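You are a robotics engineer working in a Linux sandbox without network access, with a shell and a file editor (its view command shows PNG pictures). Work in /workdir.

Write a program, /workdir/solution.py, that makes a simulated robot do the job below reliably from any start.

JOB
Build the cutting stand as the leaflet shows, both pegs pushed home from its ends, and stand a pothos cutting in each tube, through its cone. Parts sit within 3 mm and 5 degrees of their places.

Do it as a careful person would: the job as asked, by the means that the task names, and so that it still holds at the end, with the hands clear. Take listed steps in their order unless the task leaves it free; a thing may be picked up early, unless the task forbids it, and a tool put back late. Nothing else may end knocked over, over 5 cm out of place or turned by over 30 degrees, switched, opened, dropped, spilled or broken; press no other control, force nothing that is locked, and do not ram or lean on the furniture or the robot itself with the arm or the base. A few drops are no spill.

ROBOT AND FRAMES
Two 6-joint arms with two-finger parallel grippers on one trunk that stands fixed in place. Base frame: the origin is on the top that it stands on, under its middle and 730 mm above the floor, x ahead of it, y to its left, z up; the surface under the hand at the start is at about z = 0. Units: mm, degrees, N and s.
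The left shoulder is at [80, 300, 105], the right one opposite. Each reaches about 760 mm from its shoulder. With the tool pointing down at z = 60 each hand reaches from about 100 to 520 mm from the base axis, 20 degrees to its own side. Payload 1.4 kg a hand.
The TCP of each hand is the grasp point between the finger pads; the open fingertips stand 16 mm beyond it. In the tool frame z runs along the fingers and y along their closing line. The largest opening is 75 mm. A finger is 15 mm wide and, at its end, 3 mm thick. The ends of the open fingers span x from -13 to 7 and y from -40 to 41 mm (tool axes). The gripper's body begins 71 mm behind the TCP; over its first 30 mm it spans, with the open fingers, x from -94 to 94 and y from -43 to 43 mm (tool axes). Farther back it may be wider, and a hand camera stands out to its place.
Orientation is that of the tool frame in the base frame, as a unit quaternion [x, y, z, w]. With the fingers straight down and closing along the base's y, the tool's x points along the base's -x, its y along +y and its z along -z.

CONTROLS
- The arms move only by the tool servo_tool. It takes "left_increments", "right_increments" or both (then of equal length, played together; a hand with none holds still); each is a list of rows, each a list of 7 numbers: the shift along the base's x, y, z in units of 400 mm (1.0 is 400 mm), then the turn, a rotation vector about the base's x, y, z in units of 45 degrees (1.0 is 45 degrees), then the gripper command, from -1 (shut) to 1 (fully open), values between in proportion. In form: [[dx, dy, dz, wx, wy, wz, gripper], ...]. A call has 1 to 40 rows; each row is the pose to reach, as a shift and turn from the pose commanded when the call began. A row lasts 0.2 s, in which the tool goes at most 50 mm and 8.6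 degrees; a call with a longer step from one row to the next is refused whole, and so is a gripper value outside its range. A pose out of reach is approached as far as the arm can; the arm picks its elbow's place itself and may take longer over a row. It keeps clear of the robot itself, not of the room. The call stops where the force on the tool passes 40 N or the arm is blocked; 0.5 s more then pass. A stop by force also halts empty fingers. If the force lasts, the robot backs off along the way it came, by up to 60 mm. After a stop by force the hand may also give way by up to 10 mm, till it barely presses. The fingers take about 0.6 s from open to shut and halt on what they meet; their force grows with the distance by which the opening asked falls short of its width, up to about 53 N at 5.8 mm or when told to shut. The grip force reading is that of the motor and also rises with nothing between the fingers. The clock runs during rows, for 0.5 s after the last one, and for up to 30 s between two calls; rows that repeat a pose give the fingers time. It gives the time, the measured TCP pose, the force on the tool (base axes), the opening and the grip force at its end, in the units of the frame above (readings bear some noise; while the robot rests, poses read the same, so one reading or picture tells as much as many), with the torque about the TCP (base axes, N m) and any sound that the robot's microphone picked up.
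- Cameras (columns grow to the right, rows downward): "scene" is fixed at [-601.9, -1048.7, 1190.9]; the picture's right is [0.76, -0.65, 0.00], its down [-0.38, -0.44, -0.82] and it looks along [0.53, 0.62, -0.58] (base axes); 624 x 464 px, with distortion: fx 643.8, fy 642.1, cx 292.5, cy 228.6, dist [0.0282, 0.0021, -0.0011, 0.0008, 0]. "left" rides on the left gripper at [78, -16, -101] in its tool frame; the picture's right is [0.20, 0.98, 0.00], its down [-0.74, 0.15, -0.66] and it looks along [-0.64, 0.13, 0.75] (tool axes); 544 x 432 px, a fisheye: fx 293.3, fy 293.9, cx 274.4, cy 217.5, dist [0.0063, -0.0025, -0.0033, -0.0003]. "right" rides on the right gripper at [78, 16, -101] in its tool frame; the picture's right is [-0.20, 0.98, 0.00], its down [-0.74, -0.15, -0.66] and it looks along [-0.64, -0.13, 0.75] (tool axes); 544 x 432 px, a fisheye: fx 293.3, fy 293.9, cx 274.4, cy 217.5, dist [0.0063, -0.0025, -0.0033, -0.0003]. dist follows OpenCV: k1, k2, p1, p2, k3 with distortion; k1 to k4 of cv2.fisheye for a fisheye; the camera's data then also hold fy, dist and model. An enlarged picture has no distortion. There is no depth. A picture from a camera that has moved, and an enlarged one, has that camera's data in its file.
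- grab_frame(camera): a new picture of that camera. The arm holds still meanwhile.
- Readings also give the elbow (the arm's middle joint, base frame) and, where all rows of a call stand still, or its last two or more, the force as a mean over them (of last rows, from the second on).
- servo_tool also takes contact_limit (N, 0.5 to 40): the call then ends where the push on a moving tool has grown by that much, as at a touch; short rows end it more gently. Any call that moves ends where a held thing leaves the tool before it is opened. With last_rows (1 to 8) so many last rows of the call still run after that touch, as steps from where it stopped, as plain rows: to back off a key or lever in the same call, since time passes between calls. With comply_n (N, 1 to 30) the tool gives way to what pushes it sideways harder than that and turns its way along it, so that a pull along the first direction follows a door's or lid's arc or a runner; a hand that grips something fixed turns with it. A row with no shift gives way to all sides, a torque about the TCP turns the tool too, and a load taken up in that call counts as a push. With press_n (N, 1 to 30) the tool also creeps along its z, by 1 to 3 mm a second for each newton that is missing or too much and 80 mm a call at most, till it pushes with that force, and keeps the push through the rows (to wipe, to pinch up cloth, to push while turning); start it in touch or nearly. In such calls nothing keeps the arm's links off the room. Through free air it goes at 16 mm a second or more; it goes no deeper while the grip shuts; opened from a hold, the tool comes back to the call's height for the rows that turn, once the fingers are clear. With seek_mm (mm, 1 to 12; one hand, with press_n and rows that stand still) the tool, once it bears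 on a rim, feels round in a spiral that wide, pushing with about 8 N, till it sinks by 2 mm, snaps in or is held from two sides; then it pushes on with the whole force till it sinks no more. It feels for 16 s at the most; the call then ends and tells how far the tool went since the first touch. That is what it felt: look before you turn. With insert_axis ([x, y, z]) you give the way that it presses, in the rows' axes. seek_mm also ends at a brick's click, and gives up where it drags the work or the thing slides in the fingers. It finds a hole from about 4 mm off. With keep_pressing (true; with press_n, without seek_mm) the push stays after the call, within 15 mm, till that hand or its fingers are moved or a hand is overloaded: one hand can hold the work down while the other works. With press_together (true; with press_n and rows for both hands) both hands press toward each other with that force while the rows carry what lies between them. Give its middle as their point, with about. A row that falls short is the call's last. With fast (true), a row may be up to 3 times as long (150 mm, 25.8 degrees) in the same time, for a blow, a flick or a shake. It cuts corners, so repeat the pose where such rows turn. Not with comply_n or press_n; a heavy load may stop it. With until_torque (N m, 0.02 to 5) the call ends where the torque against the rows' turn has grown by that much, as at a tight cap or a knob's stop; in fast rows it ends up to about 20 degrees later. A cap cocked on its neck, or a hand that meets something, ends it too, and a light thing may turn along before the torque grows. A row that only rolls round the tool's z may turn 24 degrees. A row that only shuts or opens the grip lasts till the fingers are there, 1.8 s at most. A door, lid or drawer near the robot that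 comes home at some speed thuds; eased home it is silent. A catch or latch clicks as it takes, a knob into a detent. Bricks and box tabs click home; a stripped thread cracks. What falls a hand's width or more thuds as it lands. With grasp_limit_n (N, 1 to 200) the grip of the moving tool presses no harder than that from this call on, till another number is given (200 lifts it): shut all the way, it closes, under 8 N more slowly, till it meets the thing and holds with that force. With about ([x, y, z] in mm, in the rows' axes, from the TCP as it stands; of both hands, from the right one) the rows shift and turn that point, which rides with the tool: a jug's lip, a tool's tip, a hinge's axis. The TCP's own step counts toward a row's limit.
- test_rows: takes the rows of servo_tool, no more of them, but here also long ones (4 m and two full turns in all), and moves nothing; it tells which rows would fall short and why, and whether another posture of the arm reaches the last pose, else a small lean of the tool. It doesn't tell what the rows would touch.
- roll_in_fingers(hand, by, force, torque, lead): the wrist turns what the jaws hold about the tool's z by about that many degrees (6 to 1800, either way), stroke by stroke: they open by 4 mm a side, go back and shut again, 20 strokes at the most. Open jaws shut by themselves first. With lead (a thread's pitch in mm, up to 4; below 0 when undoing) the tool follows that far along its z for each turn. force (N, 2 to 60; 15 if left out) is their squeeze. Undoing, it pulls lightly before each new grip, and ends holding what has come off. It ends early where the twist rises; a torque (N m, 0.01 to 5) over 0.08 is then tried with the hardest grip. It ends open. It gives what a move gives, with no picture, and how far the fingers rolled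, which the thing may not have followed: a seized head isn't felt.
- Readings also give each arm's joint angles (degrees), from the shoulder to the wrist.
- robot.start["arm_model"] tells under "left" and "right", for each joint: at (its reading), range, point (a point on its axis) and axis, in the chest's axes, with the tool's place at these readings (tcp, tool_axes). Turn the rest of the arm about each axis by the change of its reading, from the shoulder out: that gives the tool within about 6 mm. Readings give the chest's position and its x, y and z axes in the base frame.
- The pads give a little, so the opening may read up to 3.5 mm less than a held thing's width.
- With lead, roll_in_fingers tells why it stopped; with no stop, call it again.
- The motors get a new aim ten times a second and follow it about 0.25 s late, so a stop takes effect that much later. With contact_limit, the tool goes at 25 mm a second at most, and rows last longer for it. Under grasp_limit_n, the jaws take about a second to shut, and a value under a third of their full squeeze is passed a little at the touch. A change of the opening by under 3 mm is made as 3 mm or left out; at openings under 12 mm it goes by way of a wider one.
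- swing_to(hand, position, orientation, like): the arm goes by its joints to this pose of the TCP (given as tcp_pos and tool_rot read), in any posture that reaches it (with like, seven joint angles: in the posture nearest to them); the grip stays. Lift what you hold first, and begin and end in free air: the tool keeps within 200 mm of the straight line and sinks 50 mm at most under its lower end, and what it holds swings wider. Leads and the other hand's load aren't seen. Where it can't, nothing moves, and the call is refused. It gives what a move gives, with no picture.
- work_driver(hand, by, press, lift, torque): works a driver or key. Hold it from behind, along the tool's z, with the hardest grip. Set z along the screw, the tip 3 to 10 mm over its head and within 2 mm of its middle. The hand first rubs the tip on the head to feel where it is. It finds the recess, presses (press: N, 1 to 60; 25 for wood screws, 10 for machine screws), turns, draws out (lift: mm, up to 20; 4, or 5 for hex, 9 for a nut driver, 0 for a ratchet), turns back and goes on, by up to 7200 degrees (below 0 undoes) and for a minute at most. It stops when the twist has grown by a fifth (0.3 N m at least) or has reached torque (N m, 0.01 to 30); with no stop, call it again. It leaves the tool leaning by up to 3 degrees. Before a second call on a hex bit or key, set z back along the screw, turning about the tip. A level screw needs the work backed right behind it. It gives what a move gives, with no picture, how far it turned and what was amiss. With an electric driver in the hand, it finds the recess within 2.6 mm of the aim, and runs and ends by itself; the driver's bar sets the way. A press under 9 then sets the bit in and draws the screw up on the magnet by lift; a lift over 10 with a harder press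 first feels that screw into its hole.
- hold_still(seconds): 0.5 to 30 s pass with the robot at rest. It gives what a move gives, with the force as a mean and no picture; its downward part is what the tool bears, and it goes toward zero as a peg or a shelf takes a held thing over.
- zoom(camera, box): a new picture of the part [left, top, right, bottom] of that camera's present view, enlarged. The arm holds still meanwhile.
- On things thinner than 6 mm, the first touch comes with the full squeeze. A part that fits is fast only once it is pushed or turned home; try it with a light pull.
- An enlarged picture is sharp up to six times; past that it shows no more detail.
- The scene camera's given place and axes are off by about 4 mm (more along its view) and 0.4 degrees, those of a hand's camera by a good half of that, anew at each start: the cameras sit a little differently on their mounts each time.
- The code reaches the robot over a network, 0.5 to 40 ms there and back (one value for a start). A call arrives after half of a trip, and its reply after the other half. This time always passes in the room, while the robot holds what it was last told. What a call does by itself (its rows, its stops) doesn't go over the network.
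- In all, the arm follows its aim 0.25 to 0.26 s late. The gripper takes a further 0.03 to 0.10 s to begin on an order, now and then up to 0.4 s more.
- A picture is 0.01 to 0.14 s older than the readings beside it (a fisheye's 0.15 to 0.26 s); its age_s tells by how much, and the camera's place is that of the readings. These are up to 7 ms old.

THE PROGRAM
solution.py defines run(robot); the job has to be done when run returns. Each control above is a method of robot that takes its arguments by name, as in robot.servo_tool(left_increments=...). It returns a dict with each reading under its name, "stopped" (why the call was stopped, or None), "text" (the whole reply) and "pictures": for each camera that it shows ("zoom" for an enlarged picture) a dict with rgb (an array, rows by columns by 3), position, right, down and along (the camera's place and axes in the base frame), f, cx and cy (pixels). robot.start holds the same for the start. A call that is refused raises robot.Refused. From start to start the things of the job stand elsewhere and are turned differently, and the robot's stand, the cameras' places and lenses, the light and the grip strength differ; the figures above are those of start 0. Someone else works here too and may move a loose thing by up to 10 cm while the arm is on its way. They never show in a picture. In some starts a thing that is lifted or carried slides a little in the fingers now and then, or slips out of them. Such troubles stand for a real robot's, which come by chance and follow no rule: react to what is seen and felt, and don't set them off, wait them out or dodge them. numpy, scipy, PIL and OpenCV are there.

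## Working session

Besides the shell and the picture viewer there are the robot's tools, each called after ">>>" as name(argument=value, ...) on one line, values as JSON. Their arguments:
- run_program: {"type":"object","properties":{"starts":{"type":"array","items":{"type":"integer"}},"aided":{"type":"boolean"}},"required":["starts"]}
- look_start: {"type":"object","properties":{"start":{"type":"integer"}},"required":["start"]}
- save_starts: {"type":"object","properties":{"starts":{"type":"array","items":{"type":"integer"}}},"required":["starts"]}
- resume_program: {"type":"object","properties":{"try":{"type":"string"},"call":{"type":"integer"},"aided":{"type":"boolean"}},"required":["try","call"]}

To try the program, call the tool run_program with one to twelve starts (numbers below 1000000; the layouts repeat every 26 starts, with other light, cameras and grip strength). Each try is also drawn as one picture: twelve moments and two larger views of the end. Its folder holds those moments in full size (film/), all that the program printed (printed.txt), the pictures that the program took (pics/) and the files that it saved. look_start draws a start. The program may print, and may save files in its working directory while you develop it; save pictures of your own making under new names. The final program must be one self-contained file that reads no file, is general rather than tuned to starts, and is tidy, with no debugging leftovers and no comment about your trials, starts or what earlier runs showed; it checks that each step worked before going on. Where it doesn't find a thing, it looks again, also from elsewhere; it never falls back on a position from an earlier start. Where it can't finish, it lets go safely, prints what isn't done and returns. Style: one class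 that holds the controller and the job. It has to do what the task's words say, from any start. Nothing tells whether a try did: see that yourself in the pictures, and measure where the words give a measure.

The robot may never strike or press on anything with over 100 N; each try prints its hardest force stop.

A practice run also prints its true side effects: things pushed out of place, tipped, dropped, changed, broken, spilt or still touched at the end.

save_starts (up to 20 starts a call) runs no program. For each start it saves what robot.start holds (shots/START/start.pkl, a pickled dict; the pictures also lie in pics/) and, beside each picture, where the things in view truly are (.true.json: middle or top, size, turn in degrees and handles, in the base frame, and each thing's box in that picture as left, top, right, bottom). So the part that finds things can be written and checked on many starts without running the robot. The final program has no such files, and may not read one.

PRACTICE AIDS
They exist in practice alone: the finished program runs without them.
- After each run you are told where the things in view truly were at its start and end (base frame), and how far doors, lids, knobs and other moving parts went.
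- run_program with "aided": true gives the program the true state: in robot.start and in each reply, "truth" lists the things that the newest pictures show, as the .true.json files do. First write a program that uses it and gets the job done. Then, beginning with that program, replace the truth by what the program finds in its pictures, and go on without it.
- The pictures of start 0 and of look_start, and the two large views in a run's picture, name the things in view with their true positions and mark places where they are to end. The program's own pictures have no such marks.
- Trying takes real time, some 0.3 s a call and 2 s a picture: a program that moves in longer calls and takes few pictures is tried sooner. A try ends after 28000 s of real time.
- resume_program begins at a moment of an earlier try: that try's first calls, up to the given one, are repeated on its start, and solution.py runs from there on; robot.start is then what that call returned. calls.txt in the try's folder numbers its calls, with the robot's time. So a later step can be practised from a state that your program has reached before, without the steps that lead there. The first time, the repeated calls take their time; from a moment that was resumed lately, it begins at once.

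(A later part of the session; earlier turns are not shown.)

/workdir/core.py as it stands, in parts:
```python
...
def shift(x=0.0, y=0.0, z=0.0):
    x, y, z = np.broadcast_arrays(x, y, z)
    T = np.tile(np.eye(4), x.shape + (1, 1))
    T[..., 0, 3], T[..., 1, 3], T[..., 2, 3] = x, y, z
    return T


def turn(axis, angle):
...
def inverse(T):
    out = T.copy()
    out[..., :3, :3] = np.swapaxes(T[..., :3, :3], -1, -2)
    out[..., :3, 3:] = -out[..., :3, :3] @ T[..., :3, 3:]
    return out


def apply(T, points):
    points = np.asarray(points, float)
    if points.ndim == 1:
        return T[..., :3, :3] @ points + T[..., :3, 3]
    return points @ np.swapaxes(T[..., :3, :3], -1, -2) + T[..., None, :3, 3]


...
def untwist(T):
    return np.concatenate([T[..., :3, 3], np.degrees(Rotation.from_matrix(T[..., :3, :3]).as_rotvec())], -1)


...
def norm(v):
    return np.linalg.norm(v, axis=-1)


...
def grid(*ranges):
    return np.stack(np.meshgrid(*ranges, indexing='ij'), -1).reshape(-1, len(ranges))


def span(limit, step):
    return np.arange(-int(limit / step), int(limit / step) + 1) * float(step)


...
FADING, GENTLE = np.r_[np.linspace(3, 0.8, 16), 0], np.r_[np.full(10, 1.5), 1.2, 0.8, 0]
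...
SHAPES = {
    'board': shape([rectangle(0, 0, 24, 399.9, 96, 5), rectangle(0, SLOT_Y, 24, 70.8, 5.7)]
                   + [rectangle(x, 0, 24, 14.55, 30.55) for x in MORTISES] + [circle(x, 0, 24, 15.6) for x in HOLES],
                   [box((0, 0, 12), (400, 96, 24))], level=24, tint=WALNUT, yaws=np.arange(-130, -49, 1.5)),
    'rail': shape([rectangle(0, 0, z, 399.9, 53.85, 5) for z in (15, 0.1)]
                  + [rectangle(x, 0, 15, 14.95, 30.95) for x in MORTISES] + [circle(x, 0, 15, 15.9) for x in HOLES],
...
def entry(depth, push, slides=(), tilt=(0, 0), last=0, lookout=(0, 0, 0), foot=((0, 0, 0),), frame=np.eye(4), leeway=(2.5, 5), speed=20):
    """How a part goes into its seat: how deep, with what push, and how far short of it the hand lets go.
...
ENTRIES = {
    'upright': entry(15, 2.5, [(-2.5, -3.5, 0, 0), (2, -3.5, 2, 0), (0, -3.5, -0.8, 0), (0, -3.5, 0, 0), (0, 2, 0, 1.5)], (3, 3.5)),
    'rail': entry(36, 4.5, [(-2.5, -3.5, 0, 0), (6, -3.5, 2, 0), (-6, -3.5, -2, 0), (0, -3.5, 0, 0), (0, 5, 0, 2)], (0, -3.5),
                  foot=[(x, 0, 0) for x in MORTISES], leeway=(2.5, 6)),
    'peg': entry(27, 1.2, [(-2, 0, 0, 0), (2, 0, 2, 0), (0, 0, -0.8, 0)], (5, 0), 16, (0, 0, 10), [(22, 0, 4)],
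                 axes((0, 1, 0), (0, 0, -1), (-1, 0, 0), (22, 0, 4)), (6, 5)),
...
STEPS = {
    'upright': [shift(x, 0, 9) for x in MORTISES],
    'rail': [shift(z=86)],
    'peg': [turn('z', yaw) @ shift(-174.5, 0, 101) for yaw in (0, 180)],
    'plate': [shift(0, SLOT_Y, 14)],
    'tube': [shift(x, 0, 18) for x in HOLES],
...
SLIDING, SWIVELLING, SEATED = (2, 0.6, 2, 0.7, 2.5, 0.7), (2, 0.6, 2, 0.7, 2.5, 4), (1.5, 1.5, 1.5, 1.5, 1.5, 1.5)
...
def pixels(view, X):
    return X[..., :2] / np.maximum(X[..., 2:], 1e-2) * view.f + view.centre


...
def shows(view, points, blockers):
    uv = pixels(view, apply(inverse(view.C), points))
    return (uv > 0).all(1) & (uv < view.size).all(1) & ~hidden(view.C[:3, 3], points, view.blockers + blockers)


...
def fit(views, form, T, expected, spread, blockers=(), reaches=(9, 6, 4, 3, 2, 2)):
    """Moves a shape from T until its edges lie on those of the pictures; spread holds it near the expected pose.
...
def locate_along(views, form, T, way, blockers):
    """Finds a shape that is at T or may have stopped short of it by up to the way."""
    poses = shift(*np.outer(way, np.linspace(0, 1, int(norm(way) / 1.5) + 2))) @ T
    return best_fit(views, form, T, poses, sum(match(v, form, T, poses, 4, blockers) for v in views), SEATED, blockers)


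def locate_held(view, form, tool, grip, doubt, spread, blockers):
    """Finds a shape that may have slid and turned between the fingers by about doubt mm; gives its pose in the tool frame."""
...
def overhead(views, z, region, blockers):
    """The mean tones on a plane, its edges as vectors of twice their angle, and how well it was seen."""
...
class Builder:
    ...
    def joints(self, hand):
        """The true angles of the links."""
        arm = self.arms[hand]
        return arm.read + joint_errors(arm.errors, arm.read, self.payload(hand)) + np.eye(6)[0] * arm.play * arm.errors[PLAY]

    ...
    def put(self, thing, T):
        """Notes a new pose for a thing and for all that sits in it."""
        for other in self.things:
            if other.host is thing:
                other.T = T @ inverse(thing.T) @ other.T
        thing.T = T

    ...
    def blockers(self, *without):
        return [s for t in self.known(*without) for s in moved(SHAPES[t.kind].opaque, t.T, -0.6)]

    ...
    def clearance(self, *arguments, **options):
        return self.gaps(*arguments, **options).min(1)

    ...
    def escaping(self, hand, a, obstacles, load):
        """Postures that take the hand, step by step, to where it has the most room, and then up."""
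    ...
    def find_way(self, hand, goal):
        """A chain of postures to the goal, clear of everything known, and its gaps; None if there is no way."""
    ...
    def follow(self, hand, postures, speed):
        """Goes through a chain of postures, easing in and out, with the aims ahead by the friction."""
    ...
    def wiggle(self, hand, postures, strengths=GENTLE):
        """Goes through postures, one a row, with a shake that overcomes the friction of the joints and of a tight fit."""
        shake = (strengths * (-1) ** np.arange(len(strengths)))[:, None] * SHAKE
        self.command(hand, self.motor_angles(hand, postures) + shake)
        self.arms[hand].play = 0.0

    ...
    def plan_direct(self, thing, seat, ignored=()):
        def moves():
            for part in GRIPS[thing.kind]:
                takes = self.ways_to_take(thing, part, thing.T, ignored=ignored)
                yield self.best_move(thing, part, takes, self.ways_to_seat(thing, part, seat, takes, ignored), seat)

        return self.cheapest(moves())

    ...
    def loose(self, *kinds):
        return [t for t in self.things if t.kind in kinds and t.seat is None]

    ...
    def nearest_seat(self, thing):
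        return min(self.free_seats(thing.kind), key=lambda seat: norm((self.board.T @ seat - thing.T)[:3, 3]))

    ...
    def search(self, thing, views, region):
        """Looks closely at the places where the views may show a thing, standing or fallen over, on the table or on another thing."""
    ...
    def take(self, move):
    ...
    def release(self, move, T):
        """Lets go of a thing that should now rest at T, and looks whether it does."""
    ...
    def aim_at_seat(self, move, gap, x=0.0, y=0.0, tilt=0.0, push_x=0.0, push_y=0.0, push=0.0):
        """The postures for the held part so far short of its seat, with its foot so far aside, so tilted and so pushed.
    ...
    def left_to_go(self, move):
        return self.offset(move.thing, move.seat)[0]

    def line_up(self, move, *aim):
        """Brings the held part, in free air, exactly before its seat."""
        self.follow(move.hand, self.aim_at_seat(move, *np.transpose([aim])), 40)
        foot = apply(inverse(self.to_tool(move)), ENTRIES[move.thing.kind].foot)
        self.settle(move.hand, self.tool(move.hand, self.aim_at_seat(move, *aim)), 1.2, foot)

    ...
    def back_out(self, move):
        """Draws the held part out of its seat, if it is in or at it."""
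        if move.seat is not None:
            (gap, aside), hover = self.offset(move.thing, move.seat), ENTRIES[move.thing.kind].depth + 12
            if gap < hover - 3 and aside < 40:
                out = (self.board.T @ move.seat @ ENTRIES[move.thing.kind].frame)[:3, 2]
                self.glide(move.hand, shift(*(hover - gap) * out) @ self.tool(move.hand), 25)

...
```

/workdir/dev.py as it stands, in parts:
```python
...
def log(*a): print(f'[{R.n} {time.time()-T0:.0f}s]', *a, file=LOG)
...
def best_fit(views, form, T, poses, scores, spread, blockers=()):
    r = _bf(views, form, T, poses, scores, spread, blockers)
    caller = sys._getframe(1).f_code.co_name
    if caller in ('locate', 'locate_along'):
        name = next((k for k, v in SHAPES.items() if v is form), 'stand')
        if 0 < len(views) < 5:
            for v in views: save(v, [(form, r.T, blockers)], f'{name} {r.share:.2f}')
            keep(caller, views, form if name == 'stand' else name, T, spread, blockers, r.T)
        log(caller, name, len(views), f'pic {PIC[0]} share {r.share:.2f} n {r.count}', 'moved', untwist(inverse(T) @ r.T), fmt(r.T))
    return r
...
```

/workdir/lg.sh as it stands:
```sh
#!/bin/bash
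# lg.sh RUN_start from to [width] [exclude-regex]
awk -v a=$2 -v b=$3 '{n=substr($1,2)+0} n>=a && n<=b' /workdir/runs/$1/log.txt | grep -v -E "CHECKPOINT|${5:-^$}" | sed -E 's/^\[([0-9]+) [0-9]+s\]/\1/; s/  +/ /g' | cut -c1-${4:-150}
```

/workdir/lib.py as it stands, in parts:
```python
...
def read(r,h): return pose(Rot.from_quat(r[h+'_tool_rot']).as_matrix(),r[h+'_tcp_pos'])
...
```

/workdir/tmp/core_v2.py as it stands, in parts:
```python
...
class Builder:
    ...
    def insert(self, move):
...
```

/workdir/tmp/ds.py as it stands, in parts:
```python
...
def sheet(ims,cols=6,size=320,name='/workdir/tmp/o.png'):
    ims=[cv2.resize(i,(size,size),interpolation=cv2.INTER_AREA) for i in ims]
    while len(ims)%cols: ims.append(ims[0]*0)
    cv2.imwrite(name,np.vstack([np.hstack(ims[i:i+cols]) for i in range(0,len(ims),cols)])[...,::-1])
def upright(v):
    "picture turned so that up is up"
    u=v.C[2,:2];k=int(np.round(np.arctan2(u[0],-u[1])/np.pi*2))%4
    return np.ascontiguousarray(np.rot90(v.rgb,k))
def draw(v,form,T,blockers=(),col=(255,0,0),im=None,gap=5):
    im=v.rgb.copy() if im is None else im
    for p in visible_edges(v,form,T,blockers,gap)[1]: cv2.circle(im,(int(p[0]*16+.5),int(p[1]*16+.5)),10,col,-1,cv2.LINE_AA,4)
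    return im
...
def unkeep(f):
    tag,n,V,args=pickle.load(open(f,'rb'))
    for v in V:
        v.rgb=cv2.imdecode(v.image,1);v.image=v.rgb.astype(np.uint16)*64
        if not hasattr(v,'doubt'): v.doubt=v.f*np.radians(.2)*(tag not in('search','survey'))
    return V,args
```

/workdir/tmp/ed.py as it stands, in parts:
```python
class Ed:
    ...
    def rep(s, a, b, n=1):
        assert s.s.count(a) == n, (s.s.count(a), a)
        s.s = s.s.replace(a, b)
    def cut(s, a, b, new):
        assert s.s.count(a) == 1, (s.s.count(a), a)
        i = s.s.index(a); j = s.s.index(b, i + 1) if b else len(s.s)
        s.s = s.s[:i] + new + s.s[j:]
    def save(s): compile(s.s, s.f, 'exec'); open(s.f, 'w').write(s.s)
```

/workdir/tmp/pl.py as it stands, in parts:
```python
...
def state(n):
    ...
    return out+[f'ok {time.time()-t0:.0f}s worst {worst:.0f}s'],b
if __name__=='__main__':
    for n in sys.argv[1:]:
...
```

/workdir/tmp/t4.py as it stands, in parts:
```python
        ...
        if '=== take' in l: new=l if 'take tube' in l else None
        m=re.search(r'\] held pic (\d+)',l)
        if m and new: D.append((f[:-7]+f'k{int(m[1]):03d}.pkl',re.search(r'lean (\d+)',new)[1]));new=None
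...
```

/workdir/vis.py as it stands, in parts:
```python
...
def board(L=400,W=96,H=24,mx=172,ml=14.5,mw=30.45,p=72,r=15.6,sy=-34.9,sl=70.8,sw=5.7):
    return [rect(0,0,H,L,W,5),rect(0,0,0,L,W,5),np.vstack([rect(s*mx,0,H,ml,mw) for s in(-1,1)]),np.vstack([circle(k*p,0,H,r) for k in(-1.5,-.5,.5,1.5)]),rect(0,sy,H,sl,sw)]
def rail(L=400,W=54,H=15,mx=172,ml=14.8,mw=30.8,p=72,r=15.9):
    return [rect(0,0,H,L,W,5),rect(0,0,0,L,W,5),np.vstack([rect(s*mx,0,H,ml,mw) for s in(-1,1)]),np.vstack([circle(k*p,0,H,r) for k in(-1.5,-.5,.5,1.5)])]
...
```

```bash
cd /workdir && grep -h "locate_along tube" runs/03[25]_*/log.txt | awk '{print $5,$9}' | sort | uniq -c | awk '{printf "%s:%s(x%s) ",$2,$3,$1}'; echo; ./lg.sh 035_start190 600 700 150; cd tmp; cat > t5.py <<'E'
from pl import *
ims=[]
for s,k,st in ((182,135,None),(190,None,None)):
    L=open(f'../runs/035_start{s}/log.txt').read().split('\n')
    i=[j for j,l in enumerate(L) if 'INJECT' in l][0]
    ck=[l.split()[-1] for l in L[i:] if 'CHECKPOINT' in l][0]
    import re
    k=[int(re.search(r'pic (\d+)',l)[1]) for l in L[i:] if 'locate stand 3' in l][:2]
    b=state(ck);t=[t for t in b.things if t.lost][0]
    for kk in k:
        V,args=unkeep(f'../runs/035_start{s}/k{kk:03d}.pkl');b.put(b.board,args[-1])
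        ims+=[upright(v) for v in V]
        for seat in STEPS['tube']:
            others=[o for o in b.things if o.kind=='tube' and o.seat is not None and np.array_equal(o.seat,seat)]
            r=locate_along(V,SHAPES['tube'],b.board.T@seat,np.array([0,0,83.]),b.blockers(t))
            print(s,kk,seat[0,3],bool(others),f'{r.share:.2f}',r.count,untwist(inverse(b.board.T@seat)@r.T))
sheet(ims,4,400)
E
python3 t5.py
```

```text
1:0.74(x1) 1:0.76(x1) 1:0.77(x3) 1:0.79(x2) 1:0.80(x5) 1:0.81(x7) 1:0.82(x3) 1:0.83(x4) 1:0.84(x6) 1:0.85(x7) 1:0.86(x10) 1:0.87(x3) 1:0.88(x2) 1:0.89(x1) 1:0.90(x1) 1:0.92(x1) 3:0.20(x1) 3:0.41(x1) 
600 === INJECT ('tube', 2) 0.93 (347.6,-17.8,158.1 yaw -42.5 tilt 4.3)
601 offset tube19 gap 0.0 aside 0.0
602 set_fingers left 52 -> 52.4 force 0.0
602 === TROUBLE the tube slipped out of the left hand ['g', 'mount', 'sight_seat', 'go_to', 'go', 'g', 'set_fingers', 'command', 'lose']
612 locate stand 3 pic 127 share 0.82 n 1580 moved [ 0.6 1.1 0. 0.2 -0.1 -0. ] (357.0,9.9,0.0 yaw -87.5 tilt 0.2)
612 locate_along tube 3 pic 130 share 0.20 n 60 moved [ 0. 0.2 -0. -0.2 0. -0. ] (358.6,-26.1,18.1 yaw -87.5 tilt 0.0)
612 locate tube 3 pic 133 share 0.28 n 88 moved [ 9.8 10.1 2. -2.1 0.4 -0. ] (371.5,-24.8,19.8 yaw -42.5 tilt 2.1)
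621 locate stand 3 pic 136 share 0.68 n 1344 moved [ 0.1 -1. 0.3 0.1 0.1 -0.2] (356.0,9.7,0.3 yaw -87.7 tilt 0.2)
621 find_lost === board1 loose host None (356.0,9.7,0.3 yaw -87.7 tilt 0.2)
643 search k137 10 (array([ 204., -178.]), array([508.5, 124.9]))
643 locate tube 6 pic 137 share 0.28 n 110 moved [-0.4 -3.4 3.1 -0.4 -1.1 -0. ] (418.9,31.6,15.4 yaw -87.9 tilt 88.9)
643 locate tube 6 pic 137 share 0.35 n 94 moved [-2.7 -0.9 -3.9 -1.7 6. -0. ] (504.7,-89.1,17.8 yaw -3.0 tilt 96.0)
643 locate tube 6 pic 137 share 0.28 n 126 moved [ 2. -0.4 -1.3 -0.4 0.8 0. ] (479.7,32.1,13.0 yaw 92.2 tilt 90.8)
643 locate tube 6 pic 137 share 0.23 n 177 moved [-1.6 1.3 -1.7 -0.1 -0.8 0. ] (317.4,-29.4,40.7 yaw -87.9 tilt 89.2)
643 locate tube 6 pic 137 share 0.47 n 159 moved [-2.1 3.8 1.5 0.7 -1.4 -0. ] (384.0,17.5,41.2 yaw -88.4 tilt 88.6)
643 locate tube 6 pic 137 share 0.38 n 146 moved [ 1.3 -3.1 -1.8 6.2 3.6 -0. ] (495.2,-70.8,37.8 yaw -95.0 tilt 93.6)
643 locate tube 6 pic 137 share 0.31 n 113 moved [-2.6 -1.7 -5.3 -3. -0.1 -0. ] (376.2,86.1,41.7 yaw -87.2 tilt 89.9)
643 locate tube 6 pic 137 share 0.35 n 186 moved [ 3.6 4.7 1.4 -1.9 2.4 -0. ] (318.9,27.7,35.5 yaw 93.0 tilt 92.4)
643 locate tube 6 pic 137 share 0.26 n 146 moved [ 1.1 -0.6 0. 0. -0. 0. ] (489.1,21.4,101.0 yaw 0.0 tilt 0.0)
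643 locate tube 6 pic 137 share 0.25 n 169 moved [ 0.3 0.7 0.3 0. -0. -0. ] (442.3,-49.3,101.3 yaw -0.0 tilt 0.0)
643 locate tube 6 pic 137 share 0.29 n 181 moved [-2.6 -2.6 0.7 -1.1 1.7 -0. ] (477.6,10.1,118.7 yaw 92.6 tilt 91.7)
643 locate tube 6 pic 137 share 0.24 n 142 moved [ 0.5 -0.1 -0.1 0.1 -0.2 0. ] (448.0,164.9,115.5 yaw -88.0 tilt 89.8)
643 locate tube 6 pic 137 share 0.23 n 209 moved [ 2.8 -1. 0.7 -1.1 -1.7 -0. ] (347.2,138.2,113.3 yaw -87.4 tilt 88.3)
643 locate tube 6 pic 137 share 0.12 n 102 moved [-1.9 -0.2 -0.5 -0.2 0.7 -0. ] (313.9,-62.7,118.0 yaw 92.1 tilt 90.7)
643 locate tube 6 pic 137 share 0.34 n 199 moved [-2. -2. 0.5 -2. 1.4 0. ] (482.2,-148.5,118.1 yaw -91.0 tilt 91.4)
652 locate tube 3 pic 140 share 0.22 n 158 moved [ 1.8 1.6 0. -0. -0. 0. ] (385.6,17.5,39.4 yaw -88.4 tilt 88.6)
652 locate tube 3 pic 143 share 0.33 n 242 moved [ 1.5 1.5 10.8 -1.1 1.2 -0. ] (385.7,6.6,39.9 yaw -90.4 tilt 89.8)
664 locate tube 3 pic 146 share 0.25 n 253 moved [ 0.5 -2. 6.4 -7.5 0.1 -0. ] (498.1,-64.8,36.9 yaw -94.9 tilt 93.7)
664 locate tube 3 pic 149 share 0.25 n 253 moved [ 0.3 -1.9 6.6 -7.3 0.3 -0. ] (498.0,-64.6,37.1 yaw -94.9 tilt 93.9)
675 locate tube 3 pic 152 share 0.27 n 134 moved [-0.8 0.2 0.3 -0.1 -0. -0. ] (504.3,-89.3,18.5 yaw -3.0 tilt 96.0)
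675 locate tube 3 pic 155 share 0.31 n 156 moved [-0.5 -0.5 0.8 -0.7 -0.3 0. ] (503.9,-88.6,18.2 yaw -3.1 tilt 95.7)
182 135 -108.0 False 0.42 143 [ 0.   0.7  4.  -0.8  0.1  0. ]
182 135 -36.0 True 0.64 213 [-0.9 -0.1 -0.3  0.  -0.   0. ]
182 135 36.0 True 0.78 116 [-0.5  0.1 -0.3  0.4  0.1  0. ]
182 135 108.0 True 0.70 14 [-0.5  0.8  0.1 -0.4 -0.3 -0. ]
182 144 -108.0 False 0.54 176 [ 0.4  0.6  6.8 -1.4  0.5 -0. ]
182 144 -36.0 True 0.62 120 [ 0.   0.  -0.4  0.1  0.  -0. ]
182 144 36.0 True 0.60 98 [-0.1  0.2 -0.2 -0.5 -0.6  0. ]
182 144 108.0 True 0.59 106 [-0.2  0.2  0.  -0.2 -0.1 -0. ]
190 127 -108.0 False 0.17 36 [-0.1 -0.2  0.   0.2  0.  -0. ]
190 127 -36.0 False 0.25 97 [-0.1  0.1  0.1 -0.1 -0.1  0. ]
190 127 36.0 False 0.25 75 [-0.1  0.1 -0.1 -0.2 -0.3 -0. ]
190 127 108.0 True 0.62 113 [ 0.1 -0.3 -0.  -0.2 -0.2  0. ]
190 136 -108.0 False 0.37 61 [-0.3  0.1 47.1 -0.4 -0.6  0. ]
190 136 -36.0 False 0.22 47 [-0.1 -0.  -0.1  0.2 -0.2 -0. ]
190 136 36.0 False 0.32 60 [-0.1 -0.9 -0.   1.5 -0.2  0. ]
190 136 108.0 True 0.64 108 [-0.6  0.1 -0.1 -0.  -0.9  0. ]
```

View /workdir/tmp/o.png

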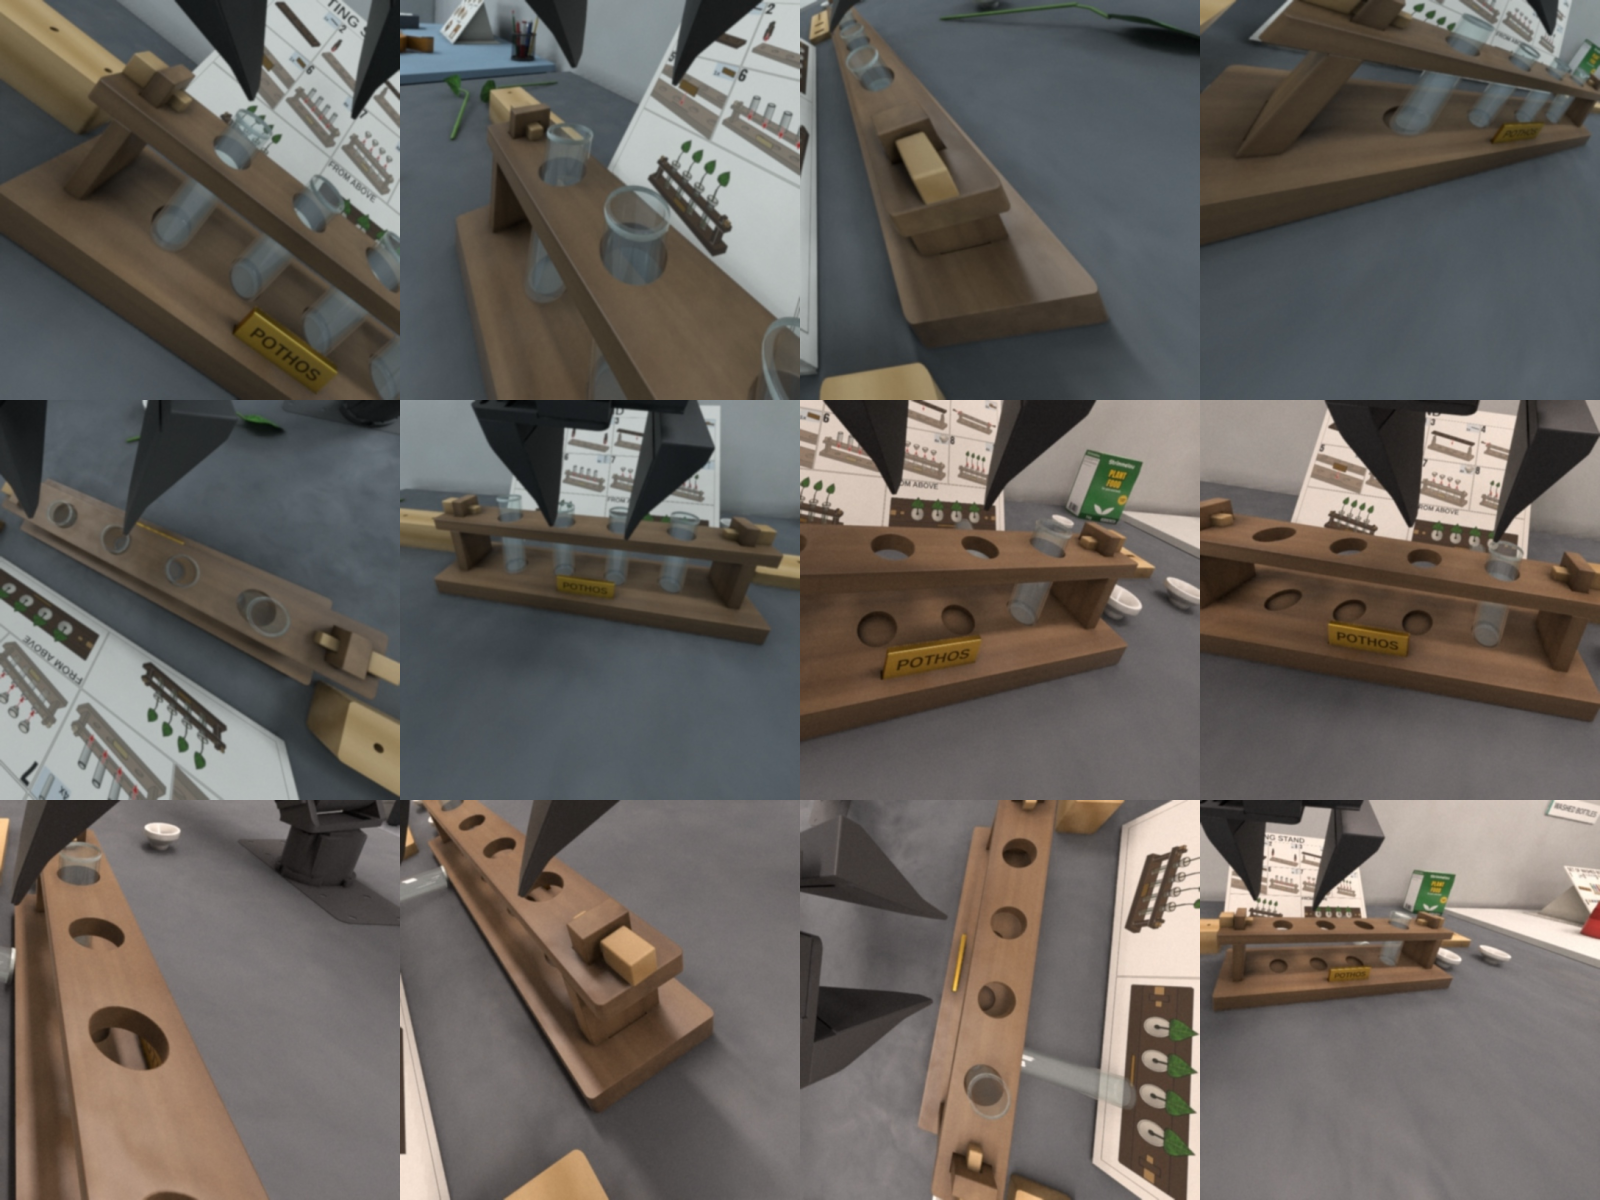

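```bash
cd /workdir && for s in 185 187 190; do grep -E "\] search" runs/035_start$s/log.txt | cut -c1-100 | head -5; done; cd tmp; cat > t6.py <<'E'
from pl import *
import re
def cases():
  for s,c in ((185,(491,-92)),(187,(737,325)),(190,(457,-88))):
    L=open(f'../runs/035_start{s}/log.txt').read().split('\n')
    i=[j for j,l in enumerate(L) if 'INJECT' in l][0]
    ck=[l.split()[-1] for l in L[i:] if 'CHECKPOINT' in l][0]
    K=[re.search(r'search (k\d+)',l)[1] for l in L[i:] if '] search' in l]
    yield s,c,ck,K
if __name__=='__main__':
  ims=[]
  for s,c,ck,K in cases():
    b=state(ck);t=[t for t in b.things if t.lost][0]
    for k in K[:3]:
        V,(serial,region)=unkeep(f'../runs/035_start{s}/{k}.pkl')
        reg=(np.array(c)-130)//2*2,(np.array(c)+130)//2*2
        ch=overhead(V,15,reg,b.blockers())
        im=np.clip(np.exp(ch[...,:1]+ch[...,1:2]*np.array([.5,0,-.5])+ch[...,2:3]*np.array([-.3,.7,-.3]))*1.8,0,255).astype(np.uint8)[::-1,::-1]
        ims.append(np.ascontiguousarray(im))
        if k==K[1]: ims.append(np.repeat(np.clip(norm(ch[...,3:])*400,0,255).astype(np.uint8)[::-1,::-1,None],3,2))
        print(s,k,len(V),[round(float(shows(v,np.array([[*c,15.]]),b.blockers())[0])) for v in V])
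  ims=[cv2.resize(i,(390,390),interpolation=cv2.INTER_CUBIC) for i in ims];sheet(ims,4,390)
E
python3 t6.py
```

```text
[596 1590s] search k127 10 (array([ 344., -176.]), array([643.8, 126. ]))
[657 1758s] search k152 19 (array([ 214., -306.]), array([773.8, 256. ]))
[764 1988s] search k177 44 (array([   0., -960.]), array([800., 880.]))
[841 2219s] search k202 59 (array([   0., -960.]), array([800., 880.]))
[905 2445s] search k227 10 (array([ 344., -176.]), array([643.8, 126. ]))
[647 1660s] search k118 10 (array([504., 184.]), array([799.3, 474.6]))
[684 1717s] search k125 19 (array([374.,  54.]), array([800. , 604.6]))
[789 1884s] search k144 44 (array([   0., -960.]), array([800., 880.]))
[862 2021s] search k161 59 (array([   0., -960.]), array([800., 880.]))
[411 989s] search k065 10 (array([  94., -422.]), array([ 389.6, -114.3]))
[643 1574s] search k137 10 (array([ 204., -178.]), array([508.5, 124.9]))
[706 1725s] search k156 19 (array([  74., -308.]), array([638.5, 254.9]))
[818 1963s] search k175 44 (array([   0., -960.]), array([800., 880.]))
[895 2176s] search k194 59 (array([   0., -960.]), array([800., 880.]))
185 k127 10 [0, 1, 0, 1, 0, 0, 1, 0, 1, 0]
185 k152 19 [0, 1, 0, 1, 0, 0, 1, 0, 1, 0, 1, 0, 0, 1, 1, 1, 0, 0, 0]
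185 k177 44 [0, 1, 0, 1, 0, 0, 1, 0, 1, 0, 1, 0, 0, 1, 1, 1, 0, 0, 0, 0, 0, 0, 0, 0, 0, 0, 0, 0, 0, 0, 0, 0, 0, 0, 0, 0, 0, 0, 0, 0, 0, 0, 0, 0]
187 k118 10 [1, 0, 1, 1, 1, 1, 1, 1, 0, 1]
187 k125 19 [1, 0, 1, 1, 1, 1, 1, 1, 0, 1, 1, 1, 0, 1, 1, 1, 0, 0, 0]
187 k144 44 [1, 0, 1, 1, 1, 1, 1, 1, 0, 1, 1, 1, 0, 1, 1, 1, 0, 0, 0, 0, 0, 0, 0, 0, 0, 0, 0, 0, 0, 0, 0, 0, 0, 0, 0, 0, 0, 1, 1, 1, 0, 0, 0, 0]
190 k137 10 [0, 0, 0, 1, 1, 1, 1, 0, 0, 1]
190 k156 19 [0, 0, 0, 1, 1, 1, 1, 0, 0, 1, 0, 1, 0, 1, 0, 0, 0, 0, 1]
190 k175 44 [0, 0, 0, 1, 1, 1, 1, 0, 0, 1, 0, 1, 0, 1, 0, 0, 0, 0, 1, 0, 0, 0, 0, 0, 0, 0, 0, 1, 0, 1, 0, 0, 0, 0, 0, 1, 0, 0, 0, 0, 0, 0, 0, 0]
```

View /workdir/tmp/o.png

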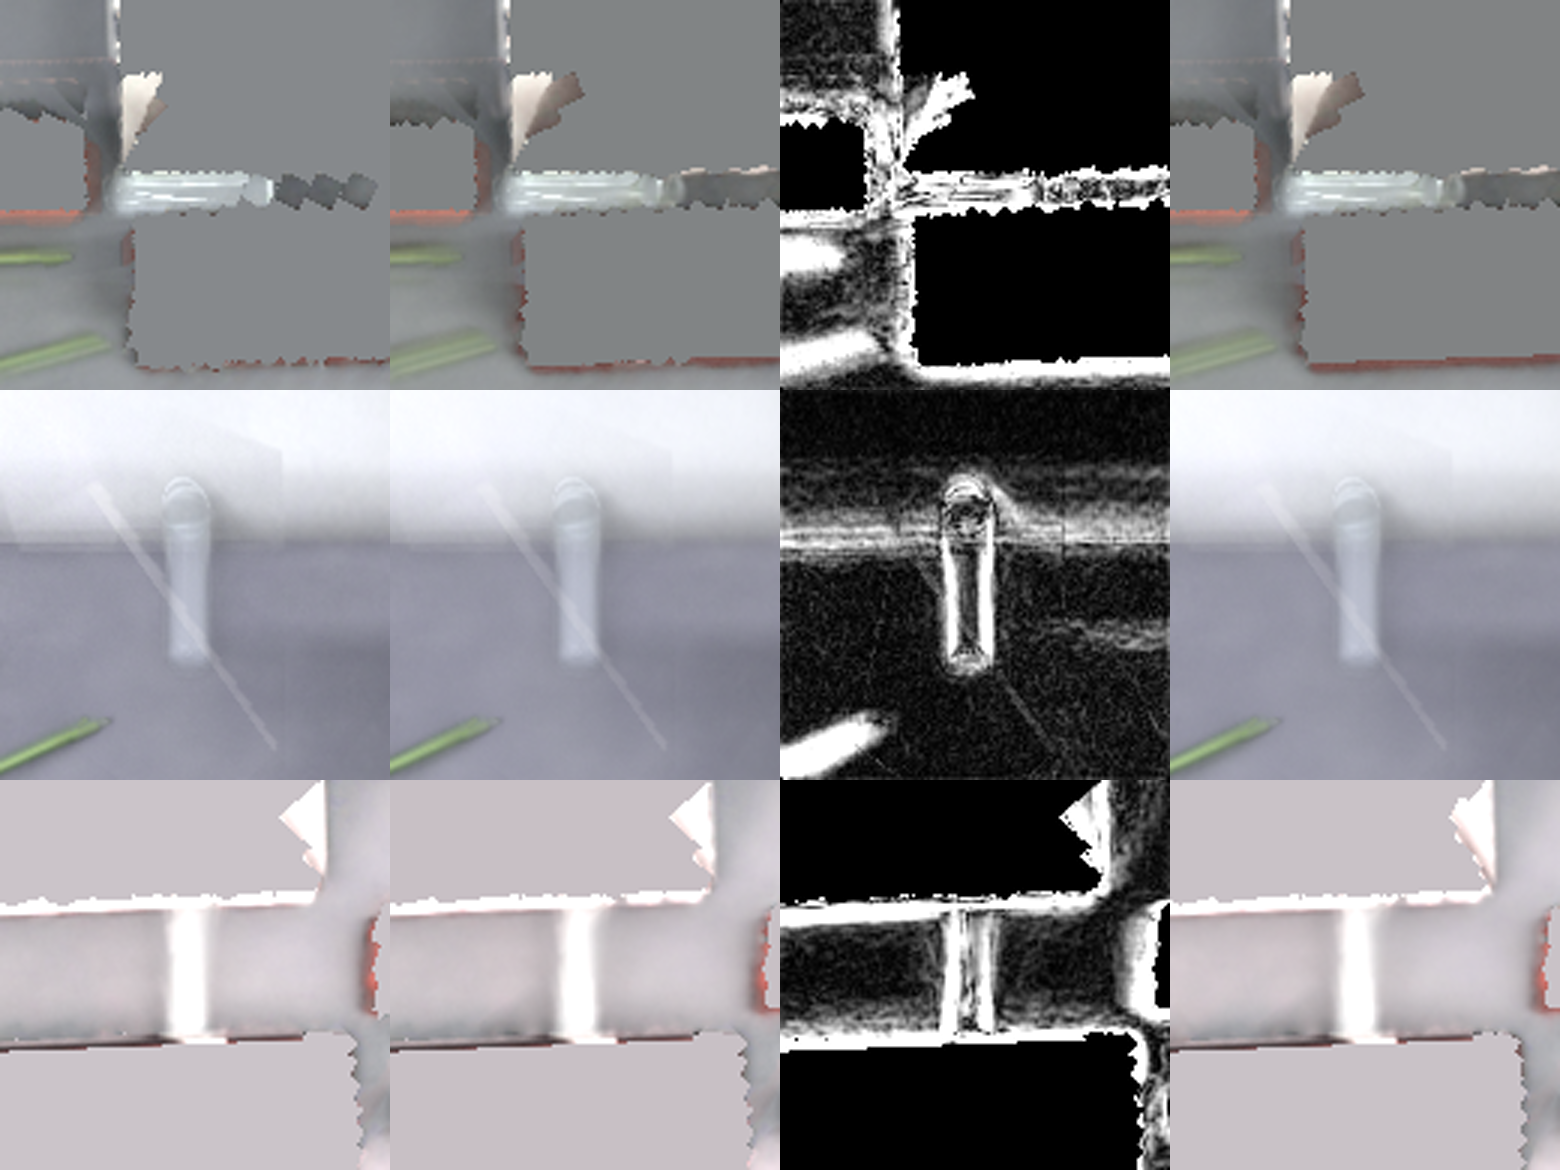

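```bash
cd /workdir && cp core.py tmp/core_v8.py && python3 - <<'E'
import sys; sys.path.insert(0,'/workdir/tmp')
from ed import Ed
e=Ed()
e.rep('''        way = self.find_way(hand, goal)
        if way:
            self.follow(hand, way[0], np.clip(5 * way[1], 45, 190))
        return bool(way)
''','''        way = self.find_way(hand, goal) or self.back_off(hand) and self.find_way(hand, goal)
        if way:
            self.follow(hand, way[0], np.clip(5 * way[1], 45, 190))
        return bool(way)

    def back_off(self, hand):
        """Takes a hand out of a tight spot, if it is in one and can gain room."""
        obstacles, load = self.obstacles(hand), self.load(hand)
        a = self.escaping(hand, self.joints(hand), obstacles, load)
        gaps = self.clearance(hand, a, obstacles, load=load)
        last = gaps[:np.cumprod(gaps >= min(gaps[0] - 2, 5)).sum()].argmax()
        gains = gaps[0] < 12 and gaps[last] > gaps[0] + 5
        if gains:
            self.follow(hand, a[1:last + 1], 40)
        return gains
''')
e.rep('''SLIDING, SWIVELLING, SEATED = (2, 0.6, 2, 0.7, 2.5, 0.7), (2, 0.6, 2, 0.7, 2.5, 4), (1.5, 1.5, 1.5, 1.5, 1.5, 1.5)
''','''SLIDING, SEATED = (2, 0.6, 2, 0.7, 2.5, 0.7), (1.5, 1.5, 1.5, 1.5, 1.5, 1.5)
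HELD = {'plate': (2, 0.6, 2, 0.7, 2.5, 4), 'tube': (2, 1, 2, 1.5, 2.5, 0.7)}
''')
e.rep("SWIVELLING if thing.kind == 'plate' else SLIDING","HELD.get(thing.kind, SLIDING)")
e.rep('''    x, z, angle = grid(span(doubt, step), span(doubt, step), span(doubt, step * 1.4)).T
    poses = T @ shift(x, 0, z) @ turn('y', angle)
''','''    x, z, angle, cant = grid(span(doubt, step), span(doubt, step), span(doubt, step * 1.4), span(spread[3], 1.4)).T
    poses = T @ shift(x, 0, z) @ turn('y', angle) @ turn('x', cant)
''')
e.rep('''def locate_along(views, form, T, way, blockers):
    """Finds a shape that is at T or may have stopped short of it by up to the way."""
    poses = shift(*np.outer(way, np.linspace(0, 1, int(norm(way) / 1.5) + 2))) @ T
''','''def locate_along(views, form, T, way, lean, blockers):
    """Finds a shape that is at T or may have stopped short of it by up to the way, and may lean in the mouth of its hole."""
    share, x, y = grid(np.linspace(0, 1, int(norm(way) / 1.5) + 2), span(lean, 1.5), span(lean, 1.5)).T
    mouth = shift(*T[:3, 3] + 0.9 * way)
    poses = mouth @ turn('x', x) @ turn('y', y) @ inverse(mouth) @ shift(*np.outer(way, share)) @ T
''')
e.rep('''            way, seat = ENTRIES[thing.kind], self.nearest_seat(thing)
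            found = locate_along(views, form, self.board.T @ seat, (self.board.T @ seat @ way.frame)[:3, 2] * way.depth, blockers)
''','''            way, seat = ENTRIES[thing.kind], self.board.T @ self.nearest_seat(thing)
            found = locate_along(views, form, seat, (seat @ way.frame)[:3, 2] * way.depth, 5 * (thing.kind == 'tube'), blockers)
''')
e.rep("'tube': entry(83, 1.2, leeway=(3, 6)),","'tube': entry(83, 1.2, leeway=(3, 10)),")
e.cut('''    def lower_in(self, move, error):''','''    def back_out(self, move):''','''    def stir(self, move, goal):
        """Stirs a round part, under a light push, until it has sunk as far as the goal."""
        way = ENTRIES[move.thing.kind]
        for k in range(13):
            x, y = min(k * 1.5, 2 + k / 4) * np.array([np.cos(1.3 * k), np.sin(1.3 * k)])
            self.wiggle(move.hand, self.aim_at_seat(move, max(goal, self.left_to_go(move) - 3), x, y, 0, x / 6, y / 6, way.push), GENTLE[5:])
            if self.left_to_go(move) < goal + way.leeway[0] - 0.5:
                return True
        return False

    def lower_in(self, move, error):
        """Lowers a round part into its seat. A tube that is through the rail is never drawn back, as it could lift the rail."""
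        hand, way, tube = move.hand, ENTRIES[move.thing.kind], move.thing.kind == 'tube'
        gaps = [way.depth + 8] + [way.depth - 8] * tube + [way.last]
        self.line_up(move, gaps[0], *error)
        for start, goal in zip(gaps, gaps[1:]):
            self.follow(hand, self.aim_at_seat(move, np.linspace(start, goal, 8)), 25)
            if not self.stir(move, goal) and not (tube and self.left_to_go(move) < way.depth - 20):
                return False
        self.wiggle(hand, self.aim_at_seat(move, max(way.last, self.left_to_go(move) - 3), push=way.push / 2), GENTLE[7:])
        return True

''')
e.rep('''    def squeeze_home(self, peg):''','''    def stir_home(self, tube):
        """Takes hold of a tube that stands in its hole but beside its dimple, and stirs it in."""
        move = self.plan_direct(tube, self.nearest_seat(tube))
        if not move:
            raise RuntimeError('no hand can stir the tube home')
        move.take.stations = move.take.stations[:1]
        tube.mishaps += 1
        self.take(move)
        if self.arms[move.hand].held:
            self.stir(move, 0)
            self.wiggle(move.hand, self.aim_at_seat(move, 0), GENTLE[7:])
            self.release(move, self.board.T @ move.seat @ move.turn)

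    def squeeze_home(self, peg):''')
e.rep('''        for peg in self.loose('peg'):
            if peg.host is self.board:
                return self.squeeze_home(peg)
''','''        for thing in self.loose('peg', 'tube'):
            if thing.host is self.board:
                return self.squeeze_home(thing) if thing.kind == 'peg' else self.stir_home(thing)
''')
e.save()
E
cat tmp/ed.py; cd tmp; sed -i "s/np.array(\[0,0,83.\]),b.blockers/np.array([0,0,83.]),5,b.blockers/" t5.py; python3 t5.py
cat > t7.py <<'E'
from ds import *
D=pickle.load(open('held_tubes.pkl','rb'));o=[]
for f,lean in D:
    V,(name,tool,grip,doubt,bl,res)=unkeep(f)
    r=locate_held(V[0],SHAPES['tube'],tool,grip,6,HELD['tube'],bl);d=untwist(r.T@inverse(grip));o.append([r.share,*d])
    if abs(d[4])>1.2 or r.share<.55 or norm(d[:3])>2: print(f[8:],lean,round(r.share,2),d,untwist(res@inverse(grip)))
print(np.mean(o,0),np.std(o,0))
E
python3 t7.py
```

```text
class Ed:
    def __init__(s, f='/workdir/core.py'): s.f = f; s.s = open(f).read()
    def rep(s, a, b, n=1):
        assert s.s.count(a) == n, (s.s.count(a), a)
        s.s = s.s.replace(a, b)
    def cut(s, a, b, new):
        assert s.s.count(a) == 1, (s.s.count(a), a)
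        i = s.s.index(a); j = s.s.index(b, i + 1) if b else len(s.s)
        s.s = s.s[:i] + new + s.s[j:]
    def save(s): compile(s.s, s.f, 'exec'); open(s.f, 'w').write(s.s)
182 135 -108.0 False 0.43 168 [ 3.2 -3.8  4.8 -3.9 -2.8 -0. ]
182 135 -36.0 True 0.64 213 [-0.9 -0.1 -0.3  0.  -0.   0. ]
182 135 36.0 True 0.78 116 [-0.5  0.1 -0.3  0.4  0.1  0. ]
182 135 108.0 True 0.92 11 [-0.9  0.5 -0.2 -0.3 -0.3 -0. ]
182 144 -108.0 False 0.54 160 [-0.2 -3.7  1.9 -3.8 -0.3  0. ]
182 144 -36.0 True 0.62 120 [ 0.   0.  -0.4  0.1  0.  -0. ]
182 144 36.0 True 0.60 98 [-0.1  0.2 -0.2 -0.5 -0.6  0. ]
182 144 108.0 True 0.59 106 [-0.2  0.2  0.  -0.2 -0.1 -0. ]
190 127 -108.0 False 0.17 36 [-0.1 -0.2  0.   0.2  0.  -0. ]
190 127 -36.0 False 0.25 97 [-0.1  0.1  0.1 -0.1 -0.1  0. ]
190 127 36.0 False 0.25 75 [-0.1  0.1 -0.1 -0.2 -0.3 -0. ]
190 127 108.0 True 0.62 113 [ 0.1 -0.3 -0.  -0.2 -0.2  0. ]
190 136 -108.0 False 0.26 42 [ 0.3 -0.2 -0.3  0.5  0.4 -0. ]
190 136 -36.0 False 0.22 47 [-0.1 -0.  -0.1  0.2 -0.2 -0. ]
190 136 36.0 False 0.32 60 [-0.1 -0.9 -0.   1.5 -0.2  0. ]
190 136 108.0 True 0.64 108 [-0.6  0.1 -0.1 -0.  -0.9  0. ]
032_start158/k090.pkl 30 0.68 [ 2.23 -0.09 -0.43 -0.58  0.29  0.34] [ 0.97  0.15  1.11 -0.29 -0.37  0.16]
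032_start179/k114.pkl 40 0.53 [ 0.85  0.3  -2.   -0.01 -0.21  0.01] [-0.16  0.07 -0.45 -0.04  0.61  0.03]
035_start183/k109.pkl 30 0.73 [-1.92  0.05 -2.46 -0.19 -0.49  0.11] [-1.96  0.09 -2.43 -0.15 -0.46  0.08]
035_start183/k115.pkl 50 0.74 [ 0.26  0.23 -5.76 -0.36  0.07  0.42] [ 0.25  0.27 -5.75 -0.32  0.11  0.35]
035_start186/k135.pkl 60 0.68 [-2.1  -0.07  2.39  0.74  0.21 -1.29] [-0.85 -0.02  3.86  0.03 -5.54 -0.05]
035_start194/k075.pkl 30 0.51 [-0.06  0.12 -0.42 -0.36  0.6   0.21] [-0.14  0.14 -0.32 -0.28  0.63  0.15]
[ 0.69 -0.09  0.1  -0.26 -0.11  0.08  0.06] [0.07 0.56 0.18 0.93 0.32 0.23 0.28]
```

```bash
cd /workdir/tmp && cat > t8.py <<'E'
from pl import *
import re
s=182
L=open(f'../runs/035_start{s}/log.txt').read().split('\n')
i=[j for j,l in enumerate(L) if 'INJECT' in l][0]
b=state([l.split()[-1] for l in L[i:] if 'CHECKPOINT' in l][0]);t=[t for t in b.things if t.lost][0];ims=[]
for kk in (135,144):
    V,args=unkeep(f'../runs/035_start{s}/k{kk:03d}.pkl');b.put(b.board,args[-1]);seat=b.board.T@STEPS['tube'][0]
    r=locate_along(V,SHAPES['tube'],seat,np.array([0,0,83.]),5,b.blockers(t))
    best=(0,)
    for x,y in grid(span(6,1.5),span(6,1.5)):
        S=seat@shift(z=75)@turn('x',x)@turn('y',y)@shift(z=-69.5)
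        q=fit(V,SHAPES['tube'],S,S,SEATED,b.blockers(t))
        if q.share>best[0]: best=(q.share,q.T)
    print(r.share,best[0],untwist(inverse(seat)@best[1]))
    for v in V:
        im=draw(v,SHAPES['tube'],best[1],b.blockers(t));c=pixels(v,apply(inverse(v.C)@seat,(0,0,55.)));c=np.clip(c,150,394).astype(int)
        ims.append(im[c[1]-150:c[1]+150,c[0]-150:c[0]+150])
sheet(ims,3,520)
E
python3 t8.py
```

```text
0.4329896907216495 0.5660847880299252 [ 2.  -8.   5.4 -6.5 -1.8  0.1]
0.5351170568561873 0.5944272445820433 [ 2.3 -7.4  5.6 -6.  -1.1  0.1]
```

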